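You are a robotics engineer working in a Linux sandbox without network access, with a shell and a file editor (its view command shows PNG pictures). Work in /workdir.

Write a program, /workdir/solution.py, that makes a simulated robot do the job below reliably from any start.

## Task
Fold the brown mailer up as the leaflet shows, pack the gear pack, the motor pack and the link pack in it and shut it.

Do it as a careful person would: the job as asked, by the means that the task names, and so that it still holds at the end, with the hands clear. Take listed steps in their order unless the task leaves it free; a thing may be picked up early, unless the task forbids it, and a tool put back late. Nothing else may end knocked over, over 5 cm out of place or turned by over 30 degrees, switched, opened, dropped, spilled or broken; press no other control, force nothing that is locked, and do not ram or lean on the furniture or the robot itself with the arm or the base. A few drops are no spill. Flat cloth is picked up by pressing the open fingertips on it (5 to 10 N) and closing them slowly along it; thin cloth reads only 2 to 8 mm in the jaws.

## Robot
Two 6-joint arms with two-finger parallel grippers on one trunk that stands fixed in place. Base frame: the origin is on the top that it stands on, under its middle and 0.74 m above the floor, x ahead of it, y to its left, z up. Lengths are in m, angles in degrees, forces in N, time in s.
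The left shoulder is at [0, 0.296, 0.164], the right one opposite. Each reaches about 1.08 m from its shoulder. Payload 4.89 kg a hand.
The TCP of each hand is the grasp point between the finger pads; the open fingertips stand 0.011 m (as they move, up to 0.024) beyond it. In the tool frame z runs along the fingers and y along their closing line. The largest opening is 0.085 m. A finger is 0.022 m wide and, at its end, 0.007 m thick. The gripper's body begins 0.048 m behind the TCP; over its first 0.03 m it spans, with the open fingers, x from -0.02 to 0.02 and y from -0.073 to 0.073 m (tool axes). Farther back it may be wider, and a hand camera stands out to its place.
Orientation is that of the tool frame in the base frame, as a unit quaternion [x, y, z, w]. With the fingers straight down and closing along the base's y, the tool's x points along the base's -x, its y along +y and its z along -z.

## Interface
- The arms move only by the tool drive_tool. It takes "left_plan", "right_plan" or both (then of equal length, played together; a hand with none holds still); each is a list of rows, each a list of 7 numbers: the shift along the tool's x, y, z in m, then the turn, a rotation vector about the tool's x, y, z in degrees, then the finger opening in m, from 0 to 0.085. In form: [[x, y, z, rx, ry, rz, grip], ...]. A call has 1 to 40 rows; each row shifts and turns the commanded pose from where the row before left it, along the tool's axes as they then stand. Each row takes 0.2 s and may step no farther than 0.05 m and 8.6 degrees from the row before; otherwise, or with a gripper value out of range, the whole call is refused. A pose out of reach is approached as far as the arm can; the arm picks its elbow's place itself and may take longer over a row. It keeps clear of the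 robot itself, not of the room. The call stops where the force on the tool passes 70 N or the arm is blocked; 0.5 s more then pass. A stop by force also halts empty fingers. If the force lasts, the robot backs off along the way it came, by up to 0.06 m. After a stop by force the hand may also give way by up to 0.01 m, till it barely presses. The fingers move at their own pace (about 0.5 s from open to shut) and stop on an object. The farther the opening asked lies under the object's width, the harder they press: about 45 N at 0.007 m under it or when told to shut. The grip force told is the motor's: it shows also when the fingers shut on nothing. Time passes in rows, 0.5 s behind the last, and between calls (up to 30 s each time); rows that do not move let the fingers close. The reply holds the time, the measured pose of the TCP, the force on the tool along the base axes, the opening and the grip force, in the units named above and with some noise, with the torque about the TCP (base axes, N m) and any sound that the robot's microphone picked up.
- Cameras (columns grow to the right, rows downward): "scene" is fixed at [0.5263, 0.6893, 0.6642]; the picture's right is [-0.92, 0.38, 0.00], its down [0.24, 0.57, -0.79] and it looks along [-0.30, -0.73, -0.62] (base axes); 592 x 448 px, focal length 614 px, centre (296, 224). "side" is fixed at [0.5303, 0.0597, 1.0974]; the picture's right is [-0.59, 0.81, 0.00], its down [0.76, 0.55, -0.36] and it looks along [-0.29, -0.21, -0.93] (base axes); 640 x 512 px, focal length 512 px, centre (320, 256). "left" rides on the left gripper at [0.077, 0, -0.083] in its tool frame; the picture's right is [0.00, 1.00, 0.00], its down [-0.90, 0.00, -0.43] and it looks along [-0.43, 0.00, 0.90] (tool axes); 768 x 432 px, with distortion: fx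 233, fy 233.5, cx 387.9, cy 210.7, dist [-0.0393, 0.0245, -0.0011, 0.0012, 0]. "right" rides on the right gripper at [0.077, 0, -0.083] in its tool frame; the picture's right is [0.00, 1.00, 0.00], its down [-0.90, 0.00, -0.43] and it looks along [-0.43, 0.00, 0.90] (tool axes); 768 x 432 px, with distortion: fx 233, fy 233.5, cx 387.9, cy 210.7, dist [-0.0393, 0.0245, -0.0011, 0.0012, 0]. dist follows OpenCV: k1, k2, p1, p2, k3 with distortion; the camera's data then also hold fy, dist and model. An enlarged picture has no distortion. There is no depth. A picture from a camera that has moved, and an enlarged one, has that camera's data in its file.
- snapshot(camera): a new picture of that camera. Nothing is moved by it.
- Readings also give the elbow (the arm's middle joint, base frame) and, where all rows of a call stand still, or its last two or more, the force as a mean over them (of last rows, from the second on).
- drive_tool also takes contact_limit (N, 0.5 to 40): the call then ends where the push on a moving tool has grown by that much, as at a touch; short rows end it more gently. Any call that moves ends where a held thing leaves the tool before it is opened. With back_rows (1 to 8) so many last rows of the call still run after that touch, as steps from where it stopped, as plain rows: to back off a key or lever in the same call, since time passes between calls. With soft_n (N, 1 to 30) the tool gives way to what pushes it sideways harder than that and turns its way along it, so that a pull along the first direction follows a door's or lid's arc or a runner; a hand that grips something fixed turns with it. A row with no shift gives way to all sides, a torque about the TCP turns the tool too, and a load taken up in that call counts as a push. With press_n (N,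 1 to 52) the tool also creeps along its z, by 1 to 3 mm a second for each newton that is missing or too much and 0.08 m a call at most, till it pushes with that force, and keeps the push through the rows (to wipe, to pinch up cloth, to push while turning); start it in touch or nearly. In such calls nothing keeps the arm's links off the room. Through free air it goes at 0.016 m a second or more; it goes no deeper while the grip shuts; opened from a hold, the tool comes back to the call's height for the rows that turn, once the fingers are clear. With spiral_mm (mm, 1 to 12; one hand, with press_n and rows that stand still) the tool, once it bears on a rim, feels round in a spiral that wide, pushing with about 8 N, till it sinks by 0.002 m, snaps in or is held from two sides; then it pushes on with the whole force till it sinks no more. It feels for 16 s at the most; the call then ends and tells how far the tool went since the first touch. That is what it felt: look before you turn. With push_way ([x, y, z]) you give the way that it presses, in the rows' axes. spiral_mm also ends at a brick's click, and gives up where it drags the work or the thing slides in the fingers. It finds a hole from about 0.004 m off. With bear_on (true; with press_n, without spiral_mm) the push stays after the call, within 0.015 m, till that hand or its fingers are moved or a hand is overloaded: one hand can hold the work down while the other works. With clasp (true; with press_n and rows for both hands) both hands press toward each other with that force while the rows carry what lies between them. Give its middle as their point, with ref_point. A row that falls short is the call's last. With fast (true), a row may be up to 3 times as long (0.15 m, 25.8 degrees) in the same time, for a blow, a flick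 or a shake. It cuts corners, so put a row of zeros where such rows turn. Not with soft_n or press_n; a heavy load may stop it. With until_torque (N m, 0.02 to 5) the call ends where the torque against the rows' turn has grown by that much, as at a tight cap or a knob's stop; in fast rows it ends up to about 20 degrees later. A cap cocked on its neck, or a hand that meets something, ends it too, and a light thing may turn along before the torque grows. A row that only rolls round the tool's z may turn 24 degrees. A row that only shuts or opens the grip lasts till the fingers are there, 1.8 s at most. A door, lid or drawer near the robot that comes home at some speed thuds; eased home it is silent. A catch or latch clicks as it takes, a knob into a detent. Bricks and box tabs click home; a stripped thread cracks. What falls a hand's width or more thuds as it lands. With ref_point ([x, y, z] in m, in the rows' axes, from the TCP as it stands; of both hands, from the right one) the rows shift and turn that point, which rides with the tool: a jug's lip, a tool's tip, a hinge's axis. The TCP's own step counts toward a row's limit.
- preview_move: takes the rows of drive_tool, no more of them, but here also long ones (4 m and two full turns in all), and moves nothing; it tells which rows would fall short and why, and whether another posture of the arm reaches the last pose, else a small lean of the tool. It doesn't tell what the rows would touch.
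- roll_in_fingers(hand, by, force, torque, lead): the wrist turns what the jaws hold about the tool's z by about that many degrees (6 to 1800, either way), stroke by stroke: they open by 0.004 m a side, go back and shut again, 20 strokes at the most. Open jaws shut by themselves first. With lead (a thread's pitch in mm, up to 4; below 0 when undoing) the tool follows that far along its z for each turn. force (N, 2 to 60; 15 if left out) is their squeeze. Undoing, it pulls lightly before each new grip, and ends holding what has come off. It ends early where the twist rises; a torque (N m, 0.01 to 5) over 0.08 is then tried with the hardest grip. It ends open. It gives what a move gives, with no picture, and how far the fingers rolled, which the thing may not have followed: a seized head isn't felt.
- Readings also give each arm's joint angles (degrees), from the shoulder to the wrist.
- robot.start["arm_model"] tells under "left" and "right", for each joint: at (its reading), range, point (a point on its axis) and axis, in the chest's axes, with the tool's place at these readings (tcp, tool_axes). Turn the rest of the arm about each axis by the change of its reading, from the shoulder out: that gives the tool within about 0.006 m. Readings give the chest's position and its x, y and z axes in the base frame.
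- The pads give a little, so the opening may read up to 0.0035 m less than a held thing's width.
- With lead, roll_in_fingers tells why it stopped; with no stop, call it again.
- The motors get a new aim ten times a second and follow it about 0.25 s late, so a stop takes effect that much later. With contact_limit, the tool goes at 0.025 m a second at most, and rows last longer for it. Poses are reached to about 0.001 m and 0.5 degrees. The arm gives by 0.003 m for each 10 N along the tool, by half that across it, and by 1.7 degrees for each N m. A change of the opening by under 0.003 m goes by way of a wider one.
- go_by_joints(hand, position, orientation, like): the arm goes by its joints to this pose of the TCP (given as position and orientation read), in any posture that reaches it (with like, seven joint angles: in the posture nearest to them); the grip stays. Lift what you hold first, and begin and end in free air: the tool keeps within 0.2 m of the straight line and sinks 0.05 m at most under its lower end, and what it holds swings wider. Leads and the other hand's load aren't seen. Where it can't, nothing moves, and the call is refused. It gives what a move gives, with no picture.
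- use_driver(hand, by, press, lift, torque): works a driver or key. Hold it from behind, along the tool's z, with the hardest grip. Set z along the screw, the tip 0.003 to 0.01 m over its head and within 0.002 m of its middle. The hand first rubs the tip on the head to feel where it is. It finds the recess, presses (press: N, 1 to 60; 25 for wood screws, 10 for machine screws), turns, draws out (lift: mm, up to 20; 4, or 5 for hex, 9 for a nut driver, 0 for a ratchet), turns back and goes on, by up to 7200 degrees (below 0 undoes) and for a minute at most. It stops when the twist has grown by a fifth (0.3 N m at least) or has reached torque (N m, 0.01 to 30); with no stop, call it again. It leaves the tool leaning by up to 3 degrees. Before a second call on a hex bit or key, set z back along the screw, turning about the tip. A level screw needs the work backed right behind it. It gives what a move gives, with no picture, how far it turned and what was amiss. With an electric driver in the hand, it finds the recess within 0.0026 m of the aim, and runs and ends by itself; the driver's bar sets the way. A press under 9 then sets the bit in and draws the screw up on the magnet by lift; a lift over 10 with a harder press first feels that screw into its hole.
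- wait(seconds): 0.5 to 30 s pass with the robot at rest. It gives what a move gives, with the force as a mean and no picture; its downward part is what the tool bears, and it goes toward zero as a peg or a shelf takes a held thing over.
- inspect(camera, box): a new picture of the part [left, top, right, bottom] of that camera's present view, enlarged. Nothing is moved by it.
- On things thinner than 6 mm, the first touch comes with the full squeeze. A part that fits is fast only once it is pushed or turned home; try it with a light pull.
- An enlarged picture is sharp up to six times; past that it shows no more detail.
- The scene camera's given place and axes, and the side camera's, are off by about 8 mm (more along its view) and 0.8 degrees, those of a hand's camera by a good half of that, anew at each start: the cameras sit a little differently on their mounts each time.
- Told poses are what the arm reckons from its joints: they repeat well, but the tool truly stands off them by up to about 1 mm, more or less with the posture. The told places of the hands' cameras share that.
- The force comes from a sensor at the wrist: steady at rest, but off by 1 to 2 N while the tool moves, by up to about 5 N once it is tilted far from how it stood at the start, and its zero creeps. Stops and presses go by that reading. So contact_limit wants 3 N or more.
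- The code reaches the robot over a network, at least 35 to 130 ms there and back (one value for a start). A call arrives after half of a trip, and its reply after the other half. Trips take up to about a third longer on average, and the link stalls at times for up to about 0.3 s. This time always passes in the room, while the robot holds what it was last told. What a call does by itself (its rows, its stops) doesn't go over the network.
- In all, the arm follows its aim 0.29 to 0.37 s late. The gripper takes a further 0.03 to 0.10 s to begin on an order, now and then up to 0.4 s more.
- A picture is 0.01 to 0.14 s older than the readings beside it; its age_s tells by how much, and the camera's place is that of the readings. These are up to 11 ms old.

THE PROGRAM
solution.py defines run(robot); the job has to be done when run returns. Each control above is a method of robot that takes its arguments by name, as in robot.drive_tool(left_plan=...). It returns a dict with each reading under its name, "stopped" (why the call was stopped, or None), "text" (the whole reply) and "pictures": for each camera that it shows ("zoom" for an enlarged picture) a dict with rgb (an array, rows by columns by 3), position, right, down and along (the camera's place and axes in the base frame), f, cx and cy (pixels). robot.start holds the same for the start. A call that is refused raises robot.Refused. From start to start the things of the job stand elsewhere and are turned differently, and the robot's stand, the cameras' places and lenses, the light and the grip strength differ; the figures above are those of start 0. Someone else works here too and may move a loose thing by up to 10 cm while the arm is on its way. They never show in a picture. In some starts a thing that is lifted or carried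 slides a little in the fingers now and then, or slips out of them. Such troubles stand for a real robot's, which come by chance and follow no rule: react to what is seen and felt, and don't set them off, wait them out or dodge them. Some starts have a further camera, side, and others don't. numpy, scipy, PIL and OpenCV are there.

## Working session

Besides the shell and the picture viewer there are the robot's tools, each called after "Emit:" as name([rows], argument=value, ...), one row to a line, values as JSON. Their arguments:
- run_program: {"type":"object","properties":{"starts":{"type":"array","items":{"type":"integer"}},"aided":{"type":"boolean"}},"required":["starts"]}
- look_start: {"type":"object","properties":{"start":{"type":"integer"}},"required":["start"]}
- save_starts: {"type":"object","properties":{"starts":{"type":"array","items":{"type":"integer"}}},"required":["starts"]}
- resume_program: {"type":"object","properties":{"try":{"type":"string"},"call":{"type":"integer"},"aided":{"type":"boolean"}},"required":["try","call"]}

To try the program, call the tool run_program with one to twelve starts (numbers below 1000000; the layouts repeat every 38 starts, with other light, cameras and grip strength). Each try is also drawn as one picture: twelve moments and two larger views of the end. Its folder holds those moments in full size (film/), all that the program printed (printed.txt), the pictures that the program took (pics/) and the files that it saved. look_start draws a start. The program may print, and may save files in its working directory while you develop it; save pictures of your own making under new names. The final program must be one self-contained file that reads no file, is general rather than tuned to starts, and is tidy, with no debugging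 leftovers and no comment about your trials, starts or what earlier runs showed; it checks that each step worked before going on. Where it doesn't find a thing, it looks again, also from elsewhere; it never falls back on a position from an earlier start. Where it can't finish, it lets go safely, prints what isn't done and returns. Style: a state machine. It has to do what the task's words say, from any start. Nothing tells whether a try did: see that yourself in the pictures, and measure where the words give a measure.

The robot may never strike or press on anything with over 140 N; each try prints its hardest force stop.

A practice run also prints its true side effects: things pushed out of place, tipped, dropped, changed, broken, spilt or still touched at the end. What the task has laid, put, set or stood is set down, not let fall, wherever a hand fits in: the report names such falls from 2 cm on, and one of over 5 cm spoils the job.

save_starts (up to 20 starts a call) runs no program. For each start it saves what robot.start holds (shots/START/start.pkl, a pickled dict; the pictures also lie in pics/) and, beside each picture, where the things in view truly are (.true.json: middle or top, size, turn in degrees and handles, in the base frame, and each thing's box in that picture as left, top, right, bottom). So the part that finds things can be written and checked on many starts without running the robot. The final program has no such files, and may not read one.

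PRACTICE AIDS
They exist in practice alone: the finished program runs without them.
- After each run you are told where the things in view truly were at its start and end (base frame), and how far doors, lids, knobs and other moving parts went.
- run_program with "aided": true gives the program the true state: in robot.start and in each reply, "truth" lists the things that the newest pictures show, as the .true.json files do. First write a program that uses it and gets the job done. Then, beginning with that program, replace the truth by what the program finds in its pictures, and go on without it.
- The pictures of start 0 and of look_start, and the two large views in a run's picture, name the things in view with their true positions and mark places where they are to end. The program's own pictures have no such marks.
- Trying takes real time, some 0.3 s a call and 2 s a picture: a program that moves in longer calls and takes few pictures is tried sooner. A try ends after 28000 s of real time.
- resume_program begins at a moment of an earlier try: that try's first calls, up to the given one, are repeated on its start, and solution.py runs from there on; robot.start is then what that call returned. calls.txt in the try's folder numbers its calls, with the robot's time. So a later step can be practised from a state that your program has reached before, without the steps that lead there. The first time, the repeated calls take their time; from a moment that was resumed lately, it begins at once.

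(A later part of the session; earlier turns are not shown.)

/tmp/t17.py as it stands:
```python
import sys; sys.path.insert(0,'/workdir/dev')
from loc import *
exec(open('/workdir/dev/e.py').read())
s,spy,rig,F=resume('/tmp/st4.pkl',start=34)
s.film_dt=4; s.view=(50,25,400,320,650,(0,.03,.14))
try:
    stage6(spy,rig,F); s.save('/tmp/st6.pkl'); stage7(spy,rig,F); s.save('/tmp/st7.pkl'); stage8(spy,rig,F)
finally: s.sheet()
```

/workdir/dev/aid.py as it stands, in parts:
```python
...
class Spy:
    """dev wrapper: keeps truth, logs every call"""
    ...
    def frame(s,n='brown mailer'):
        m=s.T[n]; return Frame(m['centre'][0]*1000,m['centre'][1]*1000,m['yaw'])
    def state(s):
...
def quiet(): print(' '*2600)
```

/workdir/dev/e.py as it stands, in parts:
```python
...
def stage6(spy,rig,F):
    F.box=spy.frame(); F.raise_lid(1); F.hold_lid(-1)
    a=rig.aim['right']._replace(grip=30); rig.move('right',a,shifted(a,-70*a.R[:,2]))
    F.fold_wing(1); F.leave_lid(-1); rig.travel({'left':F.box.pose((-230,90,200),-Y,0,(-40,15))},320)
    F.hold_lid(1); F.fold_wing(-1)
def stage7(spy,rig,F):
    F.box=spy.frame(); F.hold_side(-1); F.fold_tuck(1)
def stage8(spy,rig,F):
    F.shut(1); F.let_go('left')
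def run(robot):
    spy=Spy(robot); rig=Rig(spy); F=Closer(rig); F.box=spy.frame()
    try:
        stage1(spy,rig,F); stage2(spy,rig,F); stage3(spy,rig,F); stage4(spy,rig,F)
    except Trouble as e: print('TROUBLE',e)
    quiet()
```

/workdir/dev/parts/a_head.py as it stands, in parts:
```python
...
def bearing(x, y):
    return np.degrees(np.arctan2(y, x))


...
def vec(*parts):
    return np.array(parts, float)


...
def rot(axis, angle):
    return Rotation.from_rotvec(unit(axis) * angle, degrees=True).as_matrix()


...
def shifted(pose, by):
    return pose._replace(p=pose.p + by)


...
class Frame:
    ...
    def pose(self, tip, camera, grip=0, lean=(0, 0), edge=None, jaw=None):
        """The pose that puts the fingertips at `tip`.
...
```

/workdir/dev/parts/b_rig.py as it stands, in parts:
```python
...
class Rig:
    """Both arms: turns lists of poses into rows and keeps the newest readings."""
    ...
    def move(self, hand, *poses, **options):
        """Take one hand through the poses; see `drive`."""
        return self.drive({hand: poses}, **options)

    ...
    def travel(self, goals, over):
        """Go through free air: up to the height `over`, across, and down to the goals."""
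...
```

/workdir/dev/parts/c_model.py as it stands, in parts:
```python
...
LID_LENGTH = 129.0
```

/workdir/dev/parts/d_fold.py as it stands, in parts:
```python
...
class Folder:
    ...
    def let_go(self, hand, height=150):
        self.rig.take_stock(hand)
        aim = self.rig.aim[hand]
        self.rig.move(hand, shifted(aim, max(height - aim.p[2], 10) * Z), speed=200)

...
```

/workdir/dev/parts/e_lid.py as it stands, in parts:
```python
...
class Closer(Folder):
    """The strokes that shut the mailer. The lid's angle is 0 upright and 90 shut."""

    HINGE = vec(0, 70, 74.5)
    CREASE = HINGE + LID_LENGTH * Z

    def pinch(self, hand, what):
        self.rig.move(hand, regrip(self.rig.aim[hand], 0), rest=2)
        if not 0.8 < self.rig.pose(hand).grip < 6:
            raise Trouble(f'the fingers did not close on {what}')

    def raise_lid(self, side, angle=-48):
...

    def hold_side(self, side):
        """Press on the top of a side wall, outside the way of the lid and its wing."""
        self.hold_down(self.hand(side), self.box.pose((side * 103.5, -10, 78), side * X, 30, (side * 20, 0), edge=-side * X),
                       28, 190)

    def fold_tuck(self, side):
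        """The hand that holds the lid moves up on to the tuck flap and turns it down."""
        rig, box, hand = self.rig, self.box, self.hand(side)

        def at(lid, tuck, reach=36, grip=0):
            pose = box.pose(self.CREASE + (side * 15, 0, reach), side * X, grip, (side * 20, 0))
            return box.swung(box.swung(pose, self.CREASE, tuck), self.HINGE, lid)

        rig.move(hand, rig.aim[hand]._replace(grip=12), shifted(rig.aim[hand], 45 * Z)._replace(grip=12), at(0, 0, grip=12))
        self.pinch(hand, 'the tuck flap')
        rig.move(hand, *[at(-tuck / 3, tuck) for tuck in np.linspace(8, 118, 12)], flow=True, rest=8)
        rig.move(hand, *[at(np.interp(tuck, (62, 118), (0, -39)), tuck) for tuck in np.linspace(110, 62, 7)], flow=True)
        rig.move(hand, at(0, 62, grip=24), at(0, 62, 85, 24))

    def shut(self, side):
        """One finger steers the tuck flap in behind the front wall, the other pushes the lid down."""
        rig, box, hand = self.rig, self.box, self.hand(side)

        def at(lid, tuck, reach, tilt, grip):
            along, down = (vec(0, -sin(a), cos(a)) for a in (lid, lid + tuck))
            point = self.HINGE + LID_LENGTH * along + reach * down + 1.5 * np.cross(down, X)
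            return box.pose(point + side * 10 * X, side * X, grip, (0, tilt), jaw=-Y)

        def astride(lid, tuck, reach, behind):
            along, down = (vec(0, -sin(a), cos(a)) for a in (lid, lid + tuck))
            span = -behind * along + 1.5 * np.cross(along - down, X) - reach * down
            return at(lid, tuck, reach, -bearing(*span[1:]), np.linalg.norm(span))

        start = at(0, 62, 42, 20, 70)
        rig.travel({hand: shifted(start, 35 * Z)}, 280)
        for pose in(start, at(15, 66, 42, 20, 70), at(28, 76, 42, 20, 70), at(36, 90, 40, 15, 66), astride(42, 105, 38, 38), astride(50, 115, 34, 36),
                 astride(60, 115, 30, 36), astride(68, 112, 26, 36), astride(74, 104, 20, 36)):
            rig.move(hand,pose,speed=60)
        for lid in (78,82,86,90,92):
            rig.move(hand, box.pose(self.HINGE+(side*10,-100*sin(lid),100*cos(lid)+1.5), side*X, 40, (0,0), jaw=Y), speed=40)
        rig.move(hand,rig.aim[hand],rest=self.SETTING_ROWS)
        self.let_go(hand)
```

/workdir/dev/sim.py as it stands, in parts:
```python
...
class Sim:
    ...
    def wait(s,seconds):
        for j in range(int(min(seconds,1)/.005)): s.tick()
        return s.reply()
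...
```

```bash
cd /workdir && python3 - <<'E'
p='/workdir/dev/parts/e_lid.py'; s=open(p).read()
i=s.index("    def hold_side"); j=s.index("    def fold_tuck")
s=s[:i]+'''    def back_stop(self, side):
        """Set two fingertips behind the back wall, so that the mailer cannot dodge the other hand."""
        rig, hand = self.rig, self.hand(side)

        def at(x, y, z, grip):
            return self.box.pose((side * x, y, z), Z, grip, (0, 75), edge=-Y)

        rig.move(hand, self.box.pose((side * 220, 120, 150), -Y, 0, (side * 25, 35)), speed=200)
        rig.move(hand, at(150, 110, 70, 0), at(0, 95, 60, 85), speed=200)
        rig.move(hand, at(0, 68.5, 60, 85), speed=30)

'''+s[j:]
s=s.replace("at(-tuck / 3, tuck)","at(-tuck / 5.5, tuck)").replace("(0, -39)","(0, -21)").replace("HINGE = vec(0, 70, 74.5)","HINGE = vec(0, 67, 74.5)")
open(p,'w').write(s)
E
sed -i 's/F.hold_side(-1)/F.back_stop(-1)/' dev/e.py
python3 /tmp/t17.py 2>&1 | cut -c1-190 | sed -E 's/right pad[ab]\|(lid|tuck flap) (7.[0-9]|3.[45]),? ?//g' | sed -n '/^25 /,$p'
```

```text
25 318s back_stop L(-220.0,120.0,150.0) F(-0,0,0) w0   | 
        pk 13.4 0.4  
26 321s back_stop L(-0.0,98.0,49.4) F(-0,-0,-0) w85   | 
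        pk 17.2 0.3  
27 322s back_stop L(-0.0,71.5,49.4) F(-0,-0,-0) w85   | 
        pk 1.6 0.3  
28 324s fold_tuck R(15.0,67.1,239.5) F(-0,0,-0) w12   | L=-4 TF=1
        pk 0 4.5  
29 325s pinch R(15.1,67.2,239.5) F(-0,0,0) w2   | L=-2
        pk 0 0.6 right padb|tuck flap 11.3, right pada|tuck flap 11.2  
30 330s fold_tuck R(15.4,82.5,190.9) F(-2,-1,3) w2   | brown(322,-2,2,-91,0) BW=86 L=-16 TF=117
        pk 2.1 7.4 right pada|tuck flap 23.4, right padb|tuck flap 22.9, left pada|back wall 1.3, left padb|back wall 2.0   WARN {'right q3': 277, 'right w2-table': -4}
31 331s fold_tuck R(15.3,34.1,220.3) F(-0,0,-0) w2   | brown(327,-2,2,-91,0) BW=91 L=-2 TF=62
        pk 2.0 5.0 left padb|back wall 3.0, right pada|tuck flap 14.1, right padb|tuck flap 24.1, left pada|back wall 0.4  
32 333s fold_tuck R(15.2,-9.1,243.4) F(0,-0,0) w24   | L=-7 TF=65
        pk 0 5.2 right pada|tuck flap 12.0, right padb|tuck flap 12.0  
33 336s shut R(10.2,62.4,247.6) F(-0,-0,-0) w70   | 
34 337s shut R(10.2,62.4,212.7) F(-0,-0,1) w70   | L=-6 TF=72
35 338s shut R(10.2,24.2,195.4) F(-0,-0,1) w70   | L=9 TF=75
        pk 0 4.1 right pada|tuck flap 0.4  
36 339s shut R(10.2,-2.9,168.2) F(-0,-1,2) w70   | L=23 TF=82
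        pk 0 3.6 right pada|tuck flap 0.7, right padb|lid 1.3  
37 340s shut R(10.2,-11.6,148.9) F(0,-2,3) w66   | L=34 TF=90
        pk 0 4.0 right padb|lid 2.6, right pada|tuck flap 1.3  
38 341s shut R(10.2,-19.2,142.1) F(0,-3,3) w49   | brown(328,-2,2,-91,0) L=43 TF=103
        pk 2.1 5.8 right padb|lid 2.7, right pada|tuck flap 2.2, left pada|back wall 0.5, left padb|back wall 0.6  
39 342s shut R(10.3,-25.6,131.3) F(0,-5,3) w41   | L=50 TF=112
        pk 3.6 7.4 left pada|back wall 0.8, left padb|back wall 1.0, right pada|tuck flap 2.8, right padb|lid 3.0  
40 343s shut R(10.3,-34.1,117.3) F(0,-5,3) w41   | L=58 TF=109
        pk 3.7 7.2 left pada|back wall 0.8, left padb|back wall 1.0, right pada|tuck flap 2.7,  
41 344s shut R(10.2,-40.0,105.2) F(0,-5,3) w41   | L=66 TF=105
        pk 3.7 6.3 left pada|back wall 0.8, left padb|back wall 1.1, right pada|tuck flap 2.8  
42 345s shut R(10.3,-43.6,97.1) F(0,-3,3) w40   | FW=85 L=72 TF=99
        pk 3.7 6.7 left pada|back wall 0.8, left padb|back wall 1.0, right pada|tuck flap 2.8  
43 346s shut R(10.2,-52.2,97.4) F(0,1,2) w40   | brown(328,-2,5,-91,3) L=77 TF=97
        pk 2.9 4.1 left pada|back wall 0.6, left padb|back wall 0.9, right padb|lid 1.7, right pada|tuck flap 1.1  
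44 346s shut R(10.2,-53.2,90.5) F(0,1,2) w40   | L=81 TF=95
        pk 0 4.9 right padb|lid 1.5  
45 347s shut R(10.2,-54.1,83.3) F(-0,-0,-0) w40   | brown(328,-2,2,-91,0) FW=86 L=86 TF=93
        pk 0 4.7 right padb|lid 1.2  
46 348s shut R(10.2,-54.4,76.5) F(0,-0,1) w40   | FW=89 L=89 TF=90
        pk 0.1 2.9 right padb|lid 1.0  
47 348s shut R(10.2,-54.3,73.0) F(0,-0,2) w40   | FW=90 L=91 TF=88
        pk 0 2.8 right padb|lid 1.1  
48 354s shut R(10.2,-54.4,72.8) F(0,-0,1) w40   | 
        pk 0 1.6 right padb|lid 0.8  
49 354s let_go R(10.2,-54.4,127.7) F(0,-0,0) w40   | 
50 356s let_go L(0.2,70.7,147.2) F(0,0,-0) w85   | brown(327,-2,2,-91,0)
```

```bash
cd /workdir && python3 - <<'E'
p='/workdir/dev/parts/e_lid.py'; s=open(p).read()
i=s.index("    def back_stop"); j=s.index("    def fold_tuck")
s=s[:i]+'''    def back_stop(self, side):
        """Set a fingertip behind the back wall, so that the mailer cannot dodge the other hand."""
        rig, hand = self.rig, self.hand(side)

        def at(x, y, z):
            return self.box.pose((side * x, y, z), side * X, 0, (0, 75), edge=-Y)

        rig.move(hand, self.box.pose((side * 230, 120, 150), vec(side, -1, 0), 0, (side * 20, 35)), at(170, 110, 70),
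                 speed=250, turn=90, fast=True, flow=True)
        rig.move(hand, at(0, 95, 60), speed=200)
        rig.move(hand, at(0, 68.5, 60), speed=30)

'''+s[j:]
s=s.replace("at(-tuck / 5.5, tuck) for tuck in np.linspace(8, 118, 12)","at(-0.36 * tuck, tuck) for tuck in np.linspace(8, 116, 12)").replace("(62, 118), (0, -21)","(62, 116), (0, -42)").replace("point + side * 10 * X","point").replace("(side*10,","(0,")
s=s.replace("astride(50, 115, 34, 36),\n                 astride(60, 115, 30, 36), astride(68, 112, 26, 36)","astride(50, 116, 34, 36),\n                 astride(60, 119, 30, 36), astride(68, 114, 26, 36)")
open(p,'w').write(s)
p='/workdir/dev/e.py'; s=open(p).read()
s=s.replace("F.shut(1); F.let_go('left')","F.shut(1); rig.move('left',shifted(rig.aim['left'],F.box.R@(0,30,0))); F.let_go('left')")
open(p,'w').write(s)
open('/workdir/dev/e2.py','w').write(s[:s.index('def run')]+'''def run(robot):
    spy=Spy(robot); rig=Rig(spy); F=Closer(rig); F.box=spy.frame()
    try: stage6(spy,rig,F); stage7(spy,rig,F); stage8(spy,rig,F); spy.wait(seconds=20); print(spy.state())
    except Trouble as e: print('TROUBLE',e)
    quiet()
''')
E
python3 /tmp/t17.py 2>&1 | cut -c1-250 | grep -E 'WARN|shut|rror|tuck R'; dev/build dev/e2.py; tail -3 runs/021_start34/calls.txt
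```

```text
28 323s fold_tuck R(15.0,67.1,239.5) F(-0,0,-0) w12   | L=-4 TF=1
30 328s fold_tuck R(15.1,122.2,181.1) F(0,1,4) w2   | brown(322,-3,2,-91,1) BW=86 L=-37 TF=115
31 330s fold_tuck R(14.9,38.9,220.4) F(-0,0,-0) w2   | brown(322,-2,2,-91,0) BW=91 L=-4 TF=65
32 331s fold_tuck R(14.9,-4.5,243.4) F(0,-0,0) w24   | L=-14 TF=64
33 334s shut R(-0.1,67.1,247.6) F(-0,-0,-0) w70   | 
34 335s shut R(-0.1,67.1,212.6) F(-0,-0,-0) w70   | 
35 336s shut R(-0.1,30.5,199.7) F(0,2,13) w72   | brown(322,-2,1,-91,0) L=-0 TF=61
36 338s shut R(-0.1,5.6,183.9) F(-0,-3,44) w81   | brown(322,-2,4,-91,3) BW=86 L=24 TF=52
37 338s shut R(-0.0,-3.7,169.1) F(-0,-12,52) w85   | brown(322,-2,11,-91,8) L=39 TF=50
38 340s shut R(-0.0,-11.1,155.6) F(-0,1,23) w78   | brown(320,-2,4,-91,3) BW=86 L=37 TF=69
39 340s shut R(-0.0,-18.5,144.1) F(-0,0,22) w75   | brown(320,-2,1,-91,0) L=38 TF=76
40 341s shut R(-0.0,-27.4,129.5) F(0,0,19) w77   | brown(320,-2,5,-91,3) L=51 TF=71
41 342s shut R(-0.0,-34.5,117.7) F(0,1,16) w80   | brown(321,-2,10,-91,8) L=64 TF=60
42 343s shut R(-0.0,-40.5,111.7) F(0,-7,18) w83   | brown(321,-2,15,-91,12) L=74 TF=45
43 344s shut R(-0.1,-57.7,97.9) F(-0,-6,3) w41   | brown(332,-3,2,-91,0) BW=85 L=99 TF=-75
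44 345s shut R(-0.1,-58.7,90.7) F(-0,-4,2) w40   | BW=86 TF=-76
45 346s shut R(-0.1,-62.7,83.6) F(-0,-3,2) w40   | brown(336,-3,2,-91,0) FW=90 BW=89 L=94 TF=-75
46 346s shut R(-0.1,-63.3,76.8) F(-0,-3,2) w40   | FW=89 L=95 TF=-77
47 347s shut R(-0.1,-63.3,73.3) F(-0,-3,2) w40   | TF=-78
48 352s shut R(-0.0,-65.0,73.1) F(-0,-3,2) w40   | brown(338,-3,2,-91,0) BW=91 L=91
831 solution.py
149 329.3 s drive_tool
150 330.2 s drive_tool
151 331.5 s drive_tool
```

```bash
cd /workdir && python3 - <<'E'
p='/workdir/dev/parts/e_lid.py'; s=open(p).read()
i=s.index("        rig.move(hand, *[at(np.interp(tuck, (62"); 
s=s[:i]+'''        rig.move(hand, *[at(72 - tuck, tuck) for tuck in np.linspace(108, 60, 7)], flow=True)
        rig.move(hand, at(12, 60, grip=30), at(12, 60, 85, 30))

    def shut(self, side):
        """One finger pushes the lid down while the other steers the tuck flap in behind the front wall."""
        rig, box, hand = self.rig, self.box, self.hand(side)

        def on_lid(lid, reach=92):
            return self.HINGE + rot(X, lid) @ (0, 1.5, reach)

        def pushing(lid, tilt, grip, reach=92):
            return box.pose(on_lid(lid, reach), side * X, grip, (0, tilt), jaw=Y)

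        def astride(lid, tuck, reach):
            span = self.HINGE + rot(X, lid) @ (LID_LENGTH * Z + rot(X, tuck) @ (0, 1.5, reach)) - on_lid(lid)
            return pushing(lid, bearing(-span[1], span[2]), np.linalg.norm(span))

        rig.travel({hand: pushing(-22, 42, 74)}, 290)
        for pose in(pushing(-5, 42, 74), astride(16, 64, 42), astride(26, 76, 42), astride(35, 90, 40),
                 astride(42, 105, 38), astride(50, 116, 34), astride(60, 119, 30), astride(68, 114, 26), astride(74, 104, 20),
                 *[pushing(lid, 0, 44, 98) for lid in (78, 82, 86, 90, 92)]):
            rig.move(hand,pose,speed=60)
        rig.move(hand,rig.aim[hand],rest=self.SETTING_ROWS)
        self.let_go(hand)


'''
open(p,'w').write(s)
E
python3 /tmp/t17.py 2>&1 | cut -c1-250 | grep -E 'WARN|shut|rror|tuck R'; dev/build dev/e2.py
```

```text
28 323s fold_tuck R(15.0,67.1,239.5) F(-0,0,-0) w12   | L=-4 TF=1
30 328s fold_tuck R(15.1,122.2,181.1) F(0,1,4) w2   | brown(322,-3,2,-91,1) BW=86 L=-37 TF=115
31 330s fold_tuck R(15.1,9.2,212.3) F(-0,0,2) w2   | brown(323,-2,2,-91,0) BW=91 L=9 TF=62
32 331s fold_tuck R(14.8,-37.3,226.9) F(0,-0,0) w30   | L=-4 TF=64
33 335s shut R(0.4,78.9,184.8) F(0,-0,3) w74   | L=-3 TF=78
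34 336s shut R(0.3,52.5,190.8) F(0,0,0) w74   | L=3 TF=66
35 337s shut R(0.1,20.2,185.4) F(0,0,0) w69   | L=13 TF=68
36 338s shut R(0.0,1.9,170.9) F(0,-1,1) w64   | L=24 TF=79
37 339s shut R(-0.0,-9.7,155.2) F(-0,-2,2) w57   | BW=89 L=36 TF=92
38 340s shut R(-0.0,-17.8,142.5) F(-0,-3,3) w48   | brown(326,-2,2,-91,0) L=44 TF=102
39 341s shut R(-0.0,-23.4,130.9) F(-0,-5,3) w41   | L=51 TF=112
40 342s shut R(-0.0,-31.2,117.2) F(-0,-5,4) w41   | brown(327,-2,2,-91,0) L=60 TF=110
41 343s shut R(0.1,-37.6,105.1) F(-0,-5,3) w41   | L=68 TF=106
42 344s shut R(-0.1,-41.9,96.9) F(-0,-4,3) w41   | FW=86 BW=90 L=74 TF=98
43 345s shut R(0.0,-50.9,96.9) F(0,1,2) w44   | brown(327,-2,5,-91,3) FW=85 BW=91 L=77 TF=97
44 345s shut R(0.0,-52.1,90.2) F(0,1,2) w44   | L=81 TF=95
45 346s shut R(0.0,-53.2,82.9) F(-0,-0,-0) w44   | brown(327,-2,2,-91,0) FW=86 L=86 TF=93
46 347s shut R(0.0,-53.5,76.5) F(0,-0,1) w44   | FW=89 L=89 TF=90
47 348s shut R(0.0,-53.5,73.1) F(0,-0,2) w44   | L=91 TF=88
48 353s shut R(0.0,-53.5,72.9) F(-0,-0,1) w44   | 
829 solution.py
```

```bash
cd /workdir && ls -la . dev dev/parts && wc -l dev/parts/*.py dev/*.py
```

```text
.:
total 76
drwxr-xr-x  7 agent agent  4096 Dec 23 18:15 .
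drwxr-xr-x 22 root  root   4096 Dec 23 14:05 ..
drwxr-xr-x  3 agent agent  4096 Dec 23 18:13 dev
drwxr-xr-x  2 agent agent  4096 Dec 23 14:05 pics
drwxr-xr-x 28 agent agent  4096 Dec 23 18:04 runs
drwxr-xr-x 40 agent agent  4096 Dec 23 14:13 shots
-rw-r--r--  1 agent agent 40299 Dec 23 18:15 solution.py
drwxr-xr-x  3 agent agent  4096 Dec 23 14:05 start0

dev:
total 68
drwxr-xr-x 3 agent agent  4096 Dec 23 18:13 .
drwxr-xr-x 7 agent agent  4096 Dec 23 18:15 ..
-rw-r--r-- 1 agent agent  2188 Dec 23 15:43 aid.py
-rwxr-xr-x 1 agent agent   280 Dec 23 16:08 build
-rw-r--r-- 1 agent agent  2451 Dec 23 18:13 e.py
-rw-r--r-- 1 agent agent  2466 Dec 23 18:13 e2.py
-rw-r--r-- 1 agent agent  1840 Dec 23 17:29 e_full.py
-rw-r--r-- 1 agent agent  3932 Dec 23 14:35 lib0.py
-rw-r--r-- 1 agent agent  3221 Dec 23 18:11 loc.py
-rwxr-xr-x 1 agent agent   157 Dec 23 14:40 p
drwxr-xr-x 2 agent agent  4096 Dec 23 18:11 parts
-rw-r--r-- 1 agent agent 20614 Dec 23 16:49 sim.py

dev/parts:
total 56
drwxr-xr-x 2 agent agent  4096 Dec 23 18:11 .
drwxr-xr-x 3 agent agent  4096 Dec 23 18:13 ..
-rw-r--r-- 1 agent agent  4173 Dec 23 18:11 a_head.py
-rw-r--r-- 1 agent agent 11633 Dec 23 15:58 b_rig.py
-rw-r--r-- 1 agent agent   151 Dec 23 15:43 c_model.py
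-rw-r--r-- 1 agent agent 14529 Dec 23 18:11 d_fold.py
-rw-r--r-- 1 agent agent  5159 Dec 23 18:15 e_lid.py
  129 dev/parts/a_head.py
  229 dev/parts/b_rig.py
    6 dev/parts/c_model.py
  268 dev/parts/d_fold.py
  107 dev/parts/e_lid.py
   40 dev/aid.py
   51 dev/e.py
   50 dev/e2.py
   40 dev/e_full.py
   75 dev/lib0.py
   52 dev/loc.py
  275 dev/sim.py
 1322 total
```

```bash
cd /workdir && cat dev/parts/a_head.py dev/parts/b_rig.py
```

```text
"""Fold a roll-end mailer, put three packs in it and shut it.

The job is a state machine (class Job). One hand holds the card down while the other
bends each crease so far past square that it springs back to where it belongs.

Lengths are in mm and angles in degrees, except in the calls to the robot. The mailer's
frame has its origin under the middle of its floor, x along the hinge of the lid, y toward
the lid and z up. A `side` is the sign of x in that frame and an `end` the sign of y.
"""
import re
from collections import namedtuple
from itertools import combinations, product

import cv2
import numpy as np
from scipy.ndimage import map_coordinates
from scipy.spatial.transform import Rotation

HANDS = ('left', 'right')
X, Y, Z = np.eye(3)

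Pose = namedtuple('Pose', 'p R grip')


class Trouble(Exception):
    """A step did not go as it should."""


# ---------------------------------------------------------------- geometry

def sin(angle):
    return np.sin(np.radians(angle))


def cos(angle):
    return np.cos(np.radians(angle))


def bearing(x, y):
    return np.degrees(np.arctan2(y, x))


def wrap(angle, period=360):
    return (angle + period / 2) % period - period / 2


def vec(*parts):
    return np.array(parts, float)


def unit(v):
    return np.asarray(v, float) / np.linalg.norm(v)


def rot(axis, angle):
    return Rotation.from_rotvec(unit(axis) * angle, degrees=True).as_matrix()


def turn_between(R0, R1):
    """The rotation vector from R0 to R1, in the axes of R0."""
    return Rotation.from_matrix(R0.T @ R1).as_rotvec(degrees=True)


def blend(a, b, share):
    part = Rotation.from_rotvec(turn_between(a.R, b.R) * share, degrees=True).as_matrix()
    return Pose(a.p + (b.p - a.p) * share, a.R @ part, a.grip + (b.grip - a.grip) * share)


def shifted(pose, by):
    return pose._replace(p=pose.p + by)


def other(hand):
    return HANDS[hand == 'left']


def finger_reach(grip):
    """How far the fingertips stand beyond the TCP at this opening."""
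    return np.interp(grip, (0, 15, 30, 50, 70, 85), (23.9, 24.2, 23.4, 20.6, 16.0, 10.7))


def regrip(pose, grip):
    """The pose with another opening and the fingertips as far out as before."""
    return Pose(pose.p + pose.R[:, 2] * (finger_reach(pose.grip) - finger_reach(grip)), pose.R, grip)


class Frame:
    """A place and heading on the table, in which poses of the fingertips are given."""

    def __init__(self, x, y, yaw):
        self.origin, self.yaw, self.R = vec(x, y, 0), yaw, rot(Z, yaw)

    def to_base(self, points):
        return np.asarray(points, float) @ self.R.T + self.origin

    def to_local(self, points):
        return (points - self.origin) @ self.R

    def pose(self, tip, camera, grip=0, lean=(0, 0), edge=None, jaw=None):
        """The pose that puts the fingertips at `tip`.

        The wrist leans from upright toward `lean` by that vector's length, and the hand's
        camera stands out toward `camera`. The point meant is the middle between the tips,
        or their rim toward `edge`, or the inside of the one finger that lies toward `jaw`.
        """
        tilt = np.hypot(*lean)
        along = -(rot((-lean[1], lean[0], 0), tilt) @ Z if tilt else Z)
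        across = unit(np.cross(along, camera))
        R = self.R @ np.column_stack([np.cross(across, along), across, along])
        return Pose(self.to_base(tip) - R @ self._on_tip(R, grip, edge, jaw), R, grip)

    def tip(self, pose, edge=None, jaw=None):
        """Where the fingertips of a pose are, in this frame."""
        return self.to_local(pose.p + pose.R @ self._on_tip(pose.R, pose.grip, edge, jaw))

    def swung(self, pose, pivot, angle):
        """The pose turned about a line along this frame's x."""
        R, pivot = rot(self.R[:, 0], angle), self.to_base(pivot)
        return Pose(pivot + R @ (pose.p - pivot), R @ pose.R, pose.grip)

    def _on_tip(self, R, grip, edge, jaw):
        point = Z * finger_reach(grip)
        if edge is not None:
            point += np.clip(4 * R.T @ self.R @ unit(edge), -1, 1) * (11, 7, 0)
        if jaw is not None:
            point[1] = np.sign(R[:, 1] @ self.R @ jaw) * grip / 2
        return point


# ---------------------------------------------------------------- arms

def segment_gap(a, b):
    """The clearance between two capsules, each given as (end, end, radius)."""
    u, v, w = a[1] - a[0], b[1] - b[0], a[0] - b[0]
    uu, uv, vv, uw, vw = u @ u, u @ v, v @ v, u @ w, v @ w
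    s = min(max((uv * vw - vv * uw) / (uu * vv - uv * uv + 1e-6), 0), 1)
    t = min(max((uv * s + vw) / vv, 0), 1)
    s = min(max((uv * t - uw) / uu, 0), 1)
    return np.linalg.norm(w + s * u - t * v) - a[2] - b[2]


class Arm:
    """The kinematics of one arm, from the model that the robot gives."""

    JOINTS = [0, 1, 3, 4, 5, 6]
    WRIST = 240
    MAST = ((vec(0, 0, 0), vec(0, 0, 800), 25), (vec(-50, 0, 85), vec(50, 0, 85), 30),
            (vec(0, 0, 0), vec(0, 0, 20), 50))

    def __init__(self, model, chest):
        self.at = np.array(model['at'])[self.JOINTS]
        self.limits = np.array(model['range'])[self.JOINTS]
        self.points = (np.array(model['point'])[self.JOINTS] + chest) * 1000
        self.axes = np.array([unit(model['axis'][j]) for j in self.JOINTS])
        self.tcp = (np.array(model['tcp']) + chest) * 1000
        self.tool = Rotation.from_matrix(np.array(model['tool_axes']).T).as_matrix()

    def forward(self, joints):
        """The tool's place and axes, and a point on and the axis of each joint."""
        R, t, points, axes = np.eye(3), np.zeros(3), [], []
        turns = Rotation.from_rotvec(self.axes * (joints - self.at)[:, None], degrees=True)
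        for point, axis, turn in zip(self.points, self.axes, turns.as_matrix()):
            points.append(R @ point + t)
            axes.append(R @ axis)
            t, R = t + R @ (point - turn @ point), R @ turn
        return R @ self.tcp + t, R @ self.tool, np.array(points), np.array(axes)

    def inverse(self, pose, joints=None):
        """The joints for a pose, with the elbow up and the wrist over the hand; or None."""
        wrist = pose.p - self.WRIST * pose.R[:, 2]
        if joints is None:
            away = wrist - self.points[0]
            heading = wrap(self.at[0] - bearing(*away[:2]) + bearing(*(self.tcp - self.points[0])[:2]))
            joints = vec(heading, 0, 120, 120, 90, heading)
            twist = self.forward(joints)[1].T @ pose.R
            roll = bearing(twist[0, 0] + twist[1, 1], twist[1, 0] - twist[0, 1])
            joints[5] += roll * np.sign(self.axes[5] @ self.tool[:, 2])
        for _ in range(30):
            p, R, points, axes = self.forward(joints)
            p = p - self.WRIST * R[:, 2]
            miss = np.r_[(wrist - p) / 1000, Rotation.from_matrix(pose.R @ R.T).as_rotvec()]
            if np.abs(miss).max() < 3e-4:
                return np.r_[joints[:5], wrap(joints[5])]
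            J = np.vstack([np.cross(axes, p - points).T / 1000, axes.T])
            step = np.degrees(J.T @ np.linalg.solve(J @ J.T + 1e-5 * np.eye(6), miss))
            joints = joints + step * min(1, 20 / np.abs(step).max())
        return None

    def links(self, joints):
        """Capsules round the foot, shoulder, upper arm, elbow, forearm, wrist and hand."""
        p, R, at, _ = self.forward(joints)
        out, along = unit(at[1] - at[0]), R[:, 2]
        elbow = at[2] + out * ((at[1] - at[2]) @ out)
        wrist = at[5] + along * ((at[4] - at[5]) @ along)
        return [(at[0] * (1, 1, 0), at[0], 70), (at[0], at[1] + 15 * out, 60), (at[1], elbow, 50),
                (elbow + 15 * out, at[2], 60), (at[2], at[3], 42),
                (at[3] - 25 * unit(at[4] - at[3]), at[4], 42),
                (at[4] - 25 * unit(wrist - at[4]), wrist, 42),
                (wrist - 25 * along, p - 110 * along, 42),
                (p + R @ (80, 0, -96), p + R @ (40, 0, -120), 20),
                (p + R @ (0, -40, -60), p + R @ (0, 40, -60), 20)]

    def room(self, joints):
        """How far a posture is from trouble: the least clearance, in mm or degrees."""
        if joints is None:
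            return -100.0
        links = self.links(joints)
        gaps = [segment_gap(a, b) for a, b in product(links[4:], self.MAST)]
        gaps += [segment_gap(a, b) for a, b in product(links[5:], links[:3])]
        gaps += [segment_gap(a, links[4]) for a in links[7:]]
        gaps += [min(a[2], b[2]) - radius for a, b, radius in links[4:7]]
        return min(*gaps, 20 + 2 * np.min(np.c_[joints - self.limits[:, 0], self.limits[:, 1] - joints]))


class Rig:
    """Both arms: turns lists of poses into rows and keeps the newest readings."""

    ROW_TIME = 0.2

    def __init__(self, robot):
        self.robot, self.reading = robot, robot.start
        chest = np.array(robot.start['chest position'])
        self.arms = {hand: Arm(robot.start['arm_model'][hand], chest) for hand in HANDS}
        self.aim = {hand: self.pose(hand) for hand in HANDS}
        self.loaded = set()
        self.clicks = 0

    def pose(self, hand):
        return Pose(np.array(self.reading[hand + '_position']) * 1000,
                    Rotation.from_quat(self.reading[hand + '_orientation']).as_matrix(),
                    float(np.clip(self.reading[hand + '_width'] * 1000, 0, 85)))

    def force(self, hand):
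        return np.array(self.reading[hand + '_ft_force'])

    def joints(self, hand):
        return np.array(self.reading[hand + '_joint angles'])[Arm.JOINTS]

    def move(self, hand, *poses, **options):
        """Take one hand through the poses; see `drive`."""
        return self.drive({hand: poses}, **options)

    def drive(self, ways, speed=100, turn=40, flow=False, rest=0, **options):
        """Take the hands through their poses; True where a contact limit ended the move.

        With `flow` the poses are samples of one curve, else each is a corner.
        """
        steps = {hand: self._steps(self.aim[hand], poses, speed, turn, flow, options.get('fast'))
                 for hand, poses in ways.items()}
        count = max(map(len, steps.values())) + rest
        steps = {hand: way + way[-1:] * (count - len(way)) for hand, way in steps.items()}
        done = restarts = 0
        while done < count:
            stop = self._send({hand: way[done:done + 40] for hand, way in steps.items()}, options)
            if not stop:
                done += 40
            elif 'as much as was asked' in stop:
                return True
            elif 'left the tool' in stop and not self.loaded & set(ways) and restarts < 4:
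                row = re.search(r'row (\d+)', stop)
                ahead = done + (int(row.group(1)) - 1 if row else 0)
                joins = {hand: self._steps(self.aim[hand], [way[ahead]], speed, turn, False, False)
                         for hand, way in steps.items()}
                longest = max(map(len, joins.values()))
                steps = {hand: way + way[-1:] * (longest - len(way)) + steps[hand][ahead + 1:]
                         for hand, way in joins.items()}
                done, count, restarts = 0, count - ahead - 1 + longest, restarts + 1
            else:
                raise Trouble(stop)
        for hand in filter(self._astray, ways):
            goal = self.aim[hand]
            self.take_stock(hand)
            if self._send({hand: self._steps(self.aim[hand], [goal], 60, 30, False, False)[:40]}, {}) \
                    or self._astray(hand):
                self.take_stock(hand)
                raise Trouble(f'the {hand} hand fell short of its aim')
        return False

    def _astray(self, hand):
        """Whether a hand is farther from its aim than the load on it explains."""
        pose, aim, load = self.pose(hand), self.aim[hand], np.linalg.norm(self.force(hand))
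        return (np.linalg.norm(pose.p - aim.p) > 2.8 + 0.6 * load
                or np.linalg.norm(turn_between(pose.R, aim.R)) > 1.5 + 0.15 * load)

    def take_stock(self, hand):
        """Reckon the next move from where the hand is, not from where it was sent."""
        self.aim[hand] = self.pose(hand)._replace(grip=self.aim[hand].grip)

    def travel(self, goals, over):
        """Go through free air: up to the height `over`, across, and down to the goals."""
        ways = {}
        for hand, goal in goals.items():
            arm, start = self.arms[hand], self.aim[hand]
            first, last = self.joints(hand), arm.inverse(goal)
            if last is None:
                raise Trouble(f'a pose is out of the {hand} arm\'s reach')
            a, b = (vec(*pose.p[:2], max(pose.p[2], over)) for pose in (start, goal))
            count = int(max(np.linalg.norm(b - a) / 70, np.abs(last - first).max() / 15,
                            np.linalg.norm(turn_between(start.R, goal.R)) / 15)) + 1
            ways[hand] = [start._replace(p=a)]
            ways[hand] += [Pose(a + (b - a) * share, arm.forward(first + (last - first) * share)[1], goal.grip)
                           for share in np.arange(1, count) / count]
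            ways[hand] += [goal._replace(p=b), goal]
        self.drive(ways, speed=360, turn=110, fast=True)

    def press(self, hand, force, way=-Z):
        """Push with this force and keep pushing while the other hand works."""
        self.move(hand, self.aim[hand], rest=4, press_n=force, bear_on=True,
                  push_way=[float(part) for part in self.aim[hand].R.T @ way])

    def _steps(self, start, poses, speed, turn, flow, pause):
        """One pose for each row of a move."""
        corners = [start, *poses]
        rows = [max(np.linalg.norm(b.p - a.p) / speed, np.linalg.norm(turn_between(a.R, b.R)) / turn,
                    abs(b.grip - a.grip) / 500, 1e-6) / self.ROW_TIME for a, b in zip(corners, corners[1:])]
        steps = []
        if flow:
            marks = np.r_[0, np.cumsum(rows)]
            for mark in np.linspace(0, marks[-1], int(np.ceil(marks[-1])) + 1)[1:]:
                k = min(np.searchsorted(marks, mark) - 1, len(rows) - 1)
                steps.append(blend(corners[k], corners[k + 1], (mark - marks[k]) / rows[k]))
        else:
            heading = np.zeros(3)
            for a, b, length in zip(corners, corners[1:], rows):
                if length < 1e-3:
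                    continue
                count, way = int(np.ceil(length)), b.p - a.p
                if pause and heading @ way < 0.8 * np.linalg.norm(heading) * np.linalg.norm(way):
                    steps.append(a)
                steps += [blend(a, b, k / count) for k in range(1, count + 1)]
                heading = way
        grip, final = start.grip, poses[-1].grip
        for k, step in enumerate(steps):
            # The gripper opens wider on its way whenever it is told a change of under 3 mm.
            wanted = final if abs(step.grip - final) < 3.2 else step.grip
            grip = wanted if abs(wanted - grip) >= 3.2 else grip
            steps[k] = step._replace(grip=grip)
        return steps or [start]

    def _send(self, steps, options):
        plans, aims = {}, dict(self.aim)
        for hand, way in steps.items():
            plans[hand + '_plan'] = [
                [float(x) for x in (*a.R.T @ (b.p - a.p) / 1000, *turn_between(a.R, b.R), b.grip / 1000)]
                for a, b in zip([self.aim[hand], *way], way)]
            aims[hand] = way[-1]
        try:
            self.reading = self.robot.drive_tool(**plans, **options)
        except self.robot.Refused as refusal:
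            raise Trouble(f'a move was refused: {refusal}') from refusal
        self.aim = aims
        self.clicks += 'click' in self.reading['text']
        if self.reading['stopped'] or 'press_n' in options:
            for hand in steps:
                self.take_stock(hand)
        return self.reading['stopped']
```

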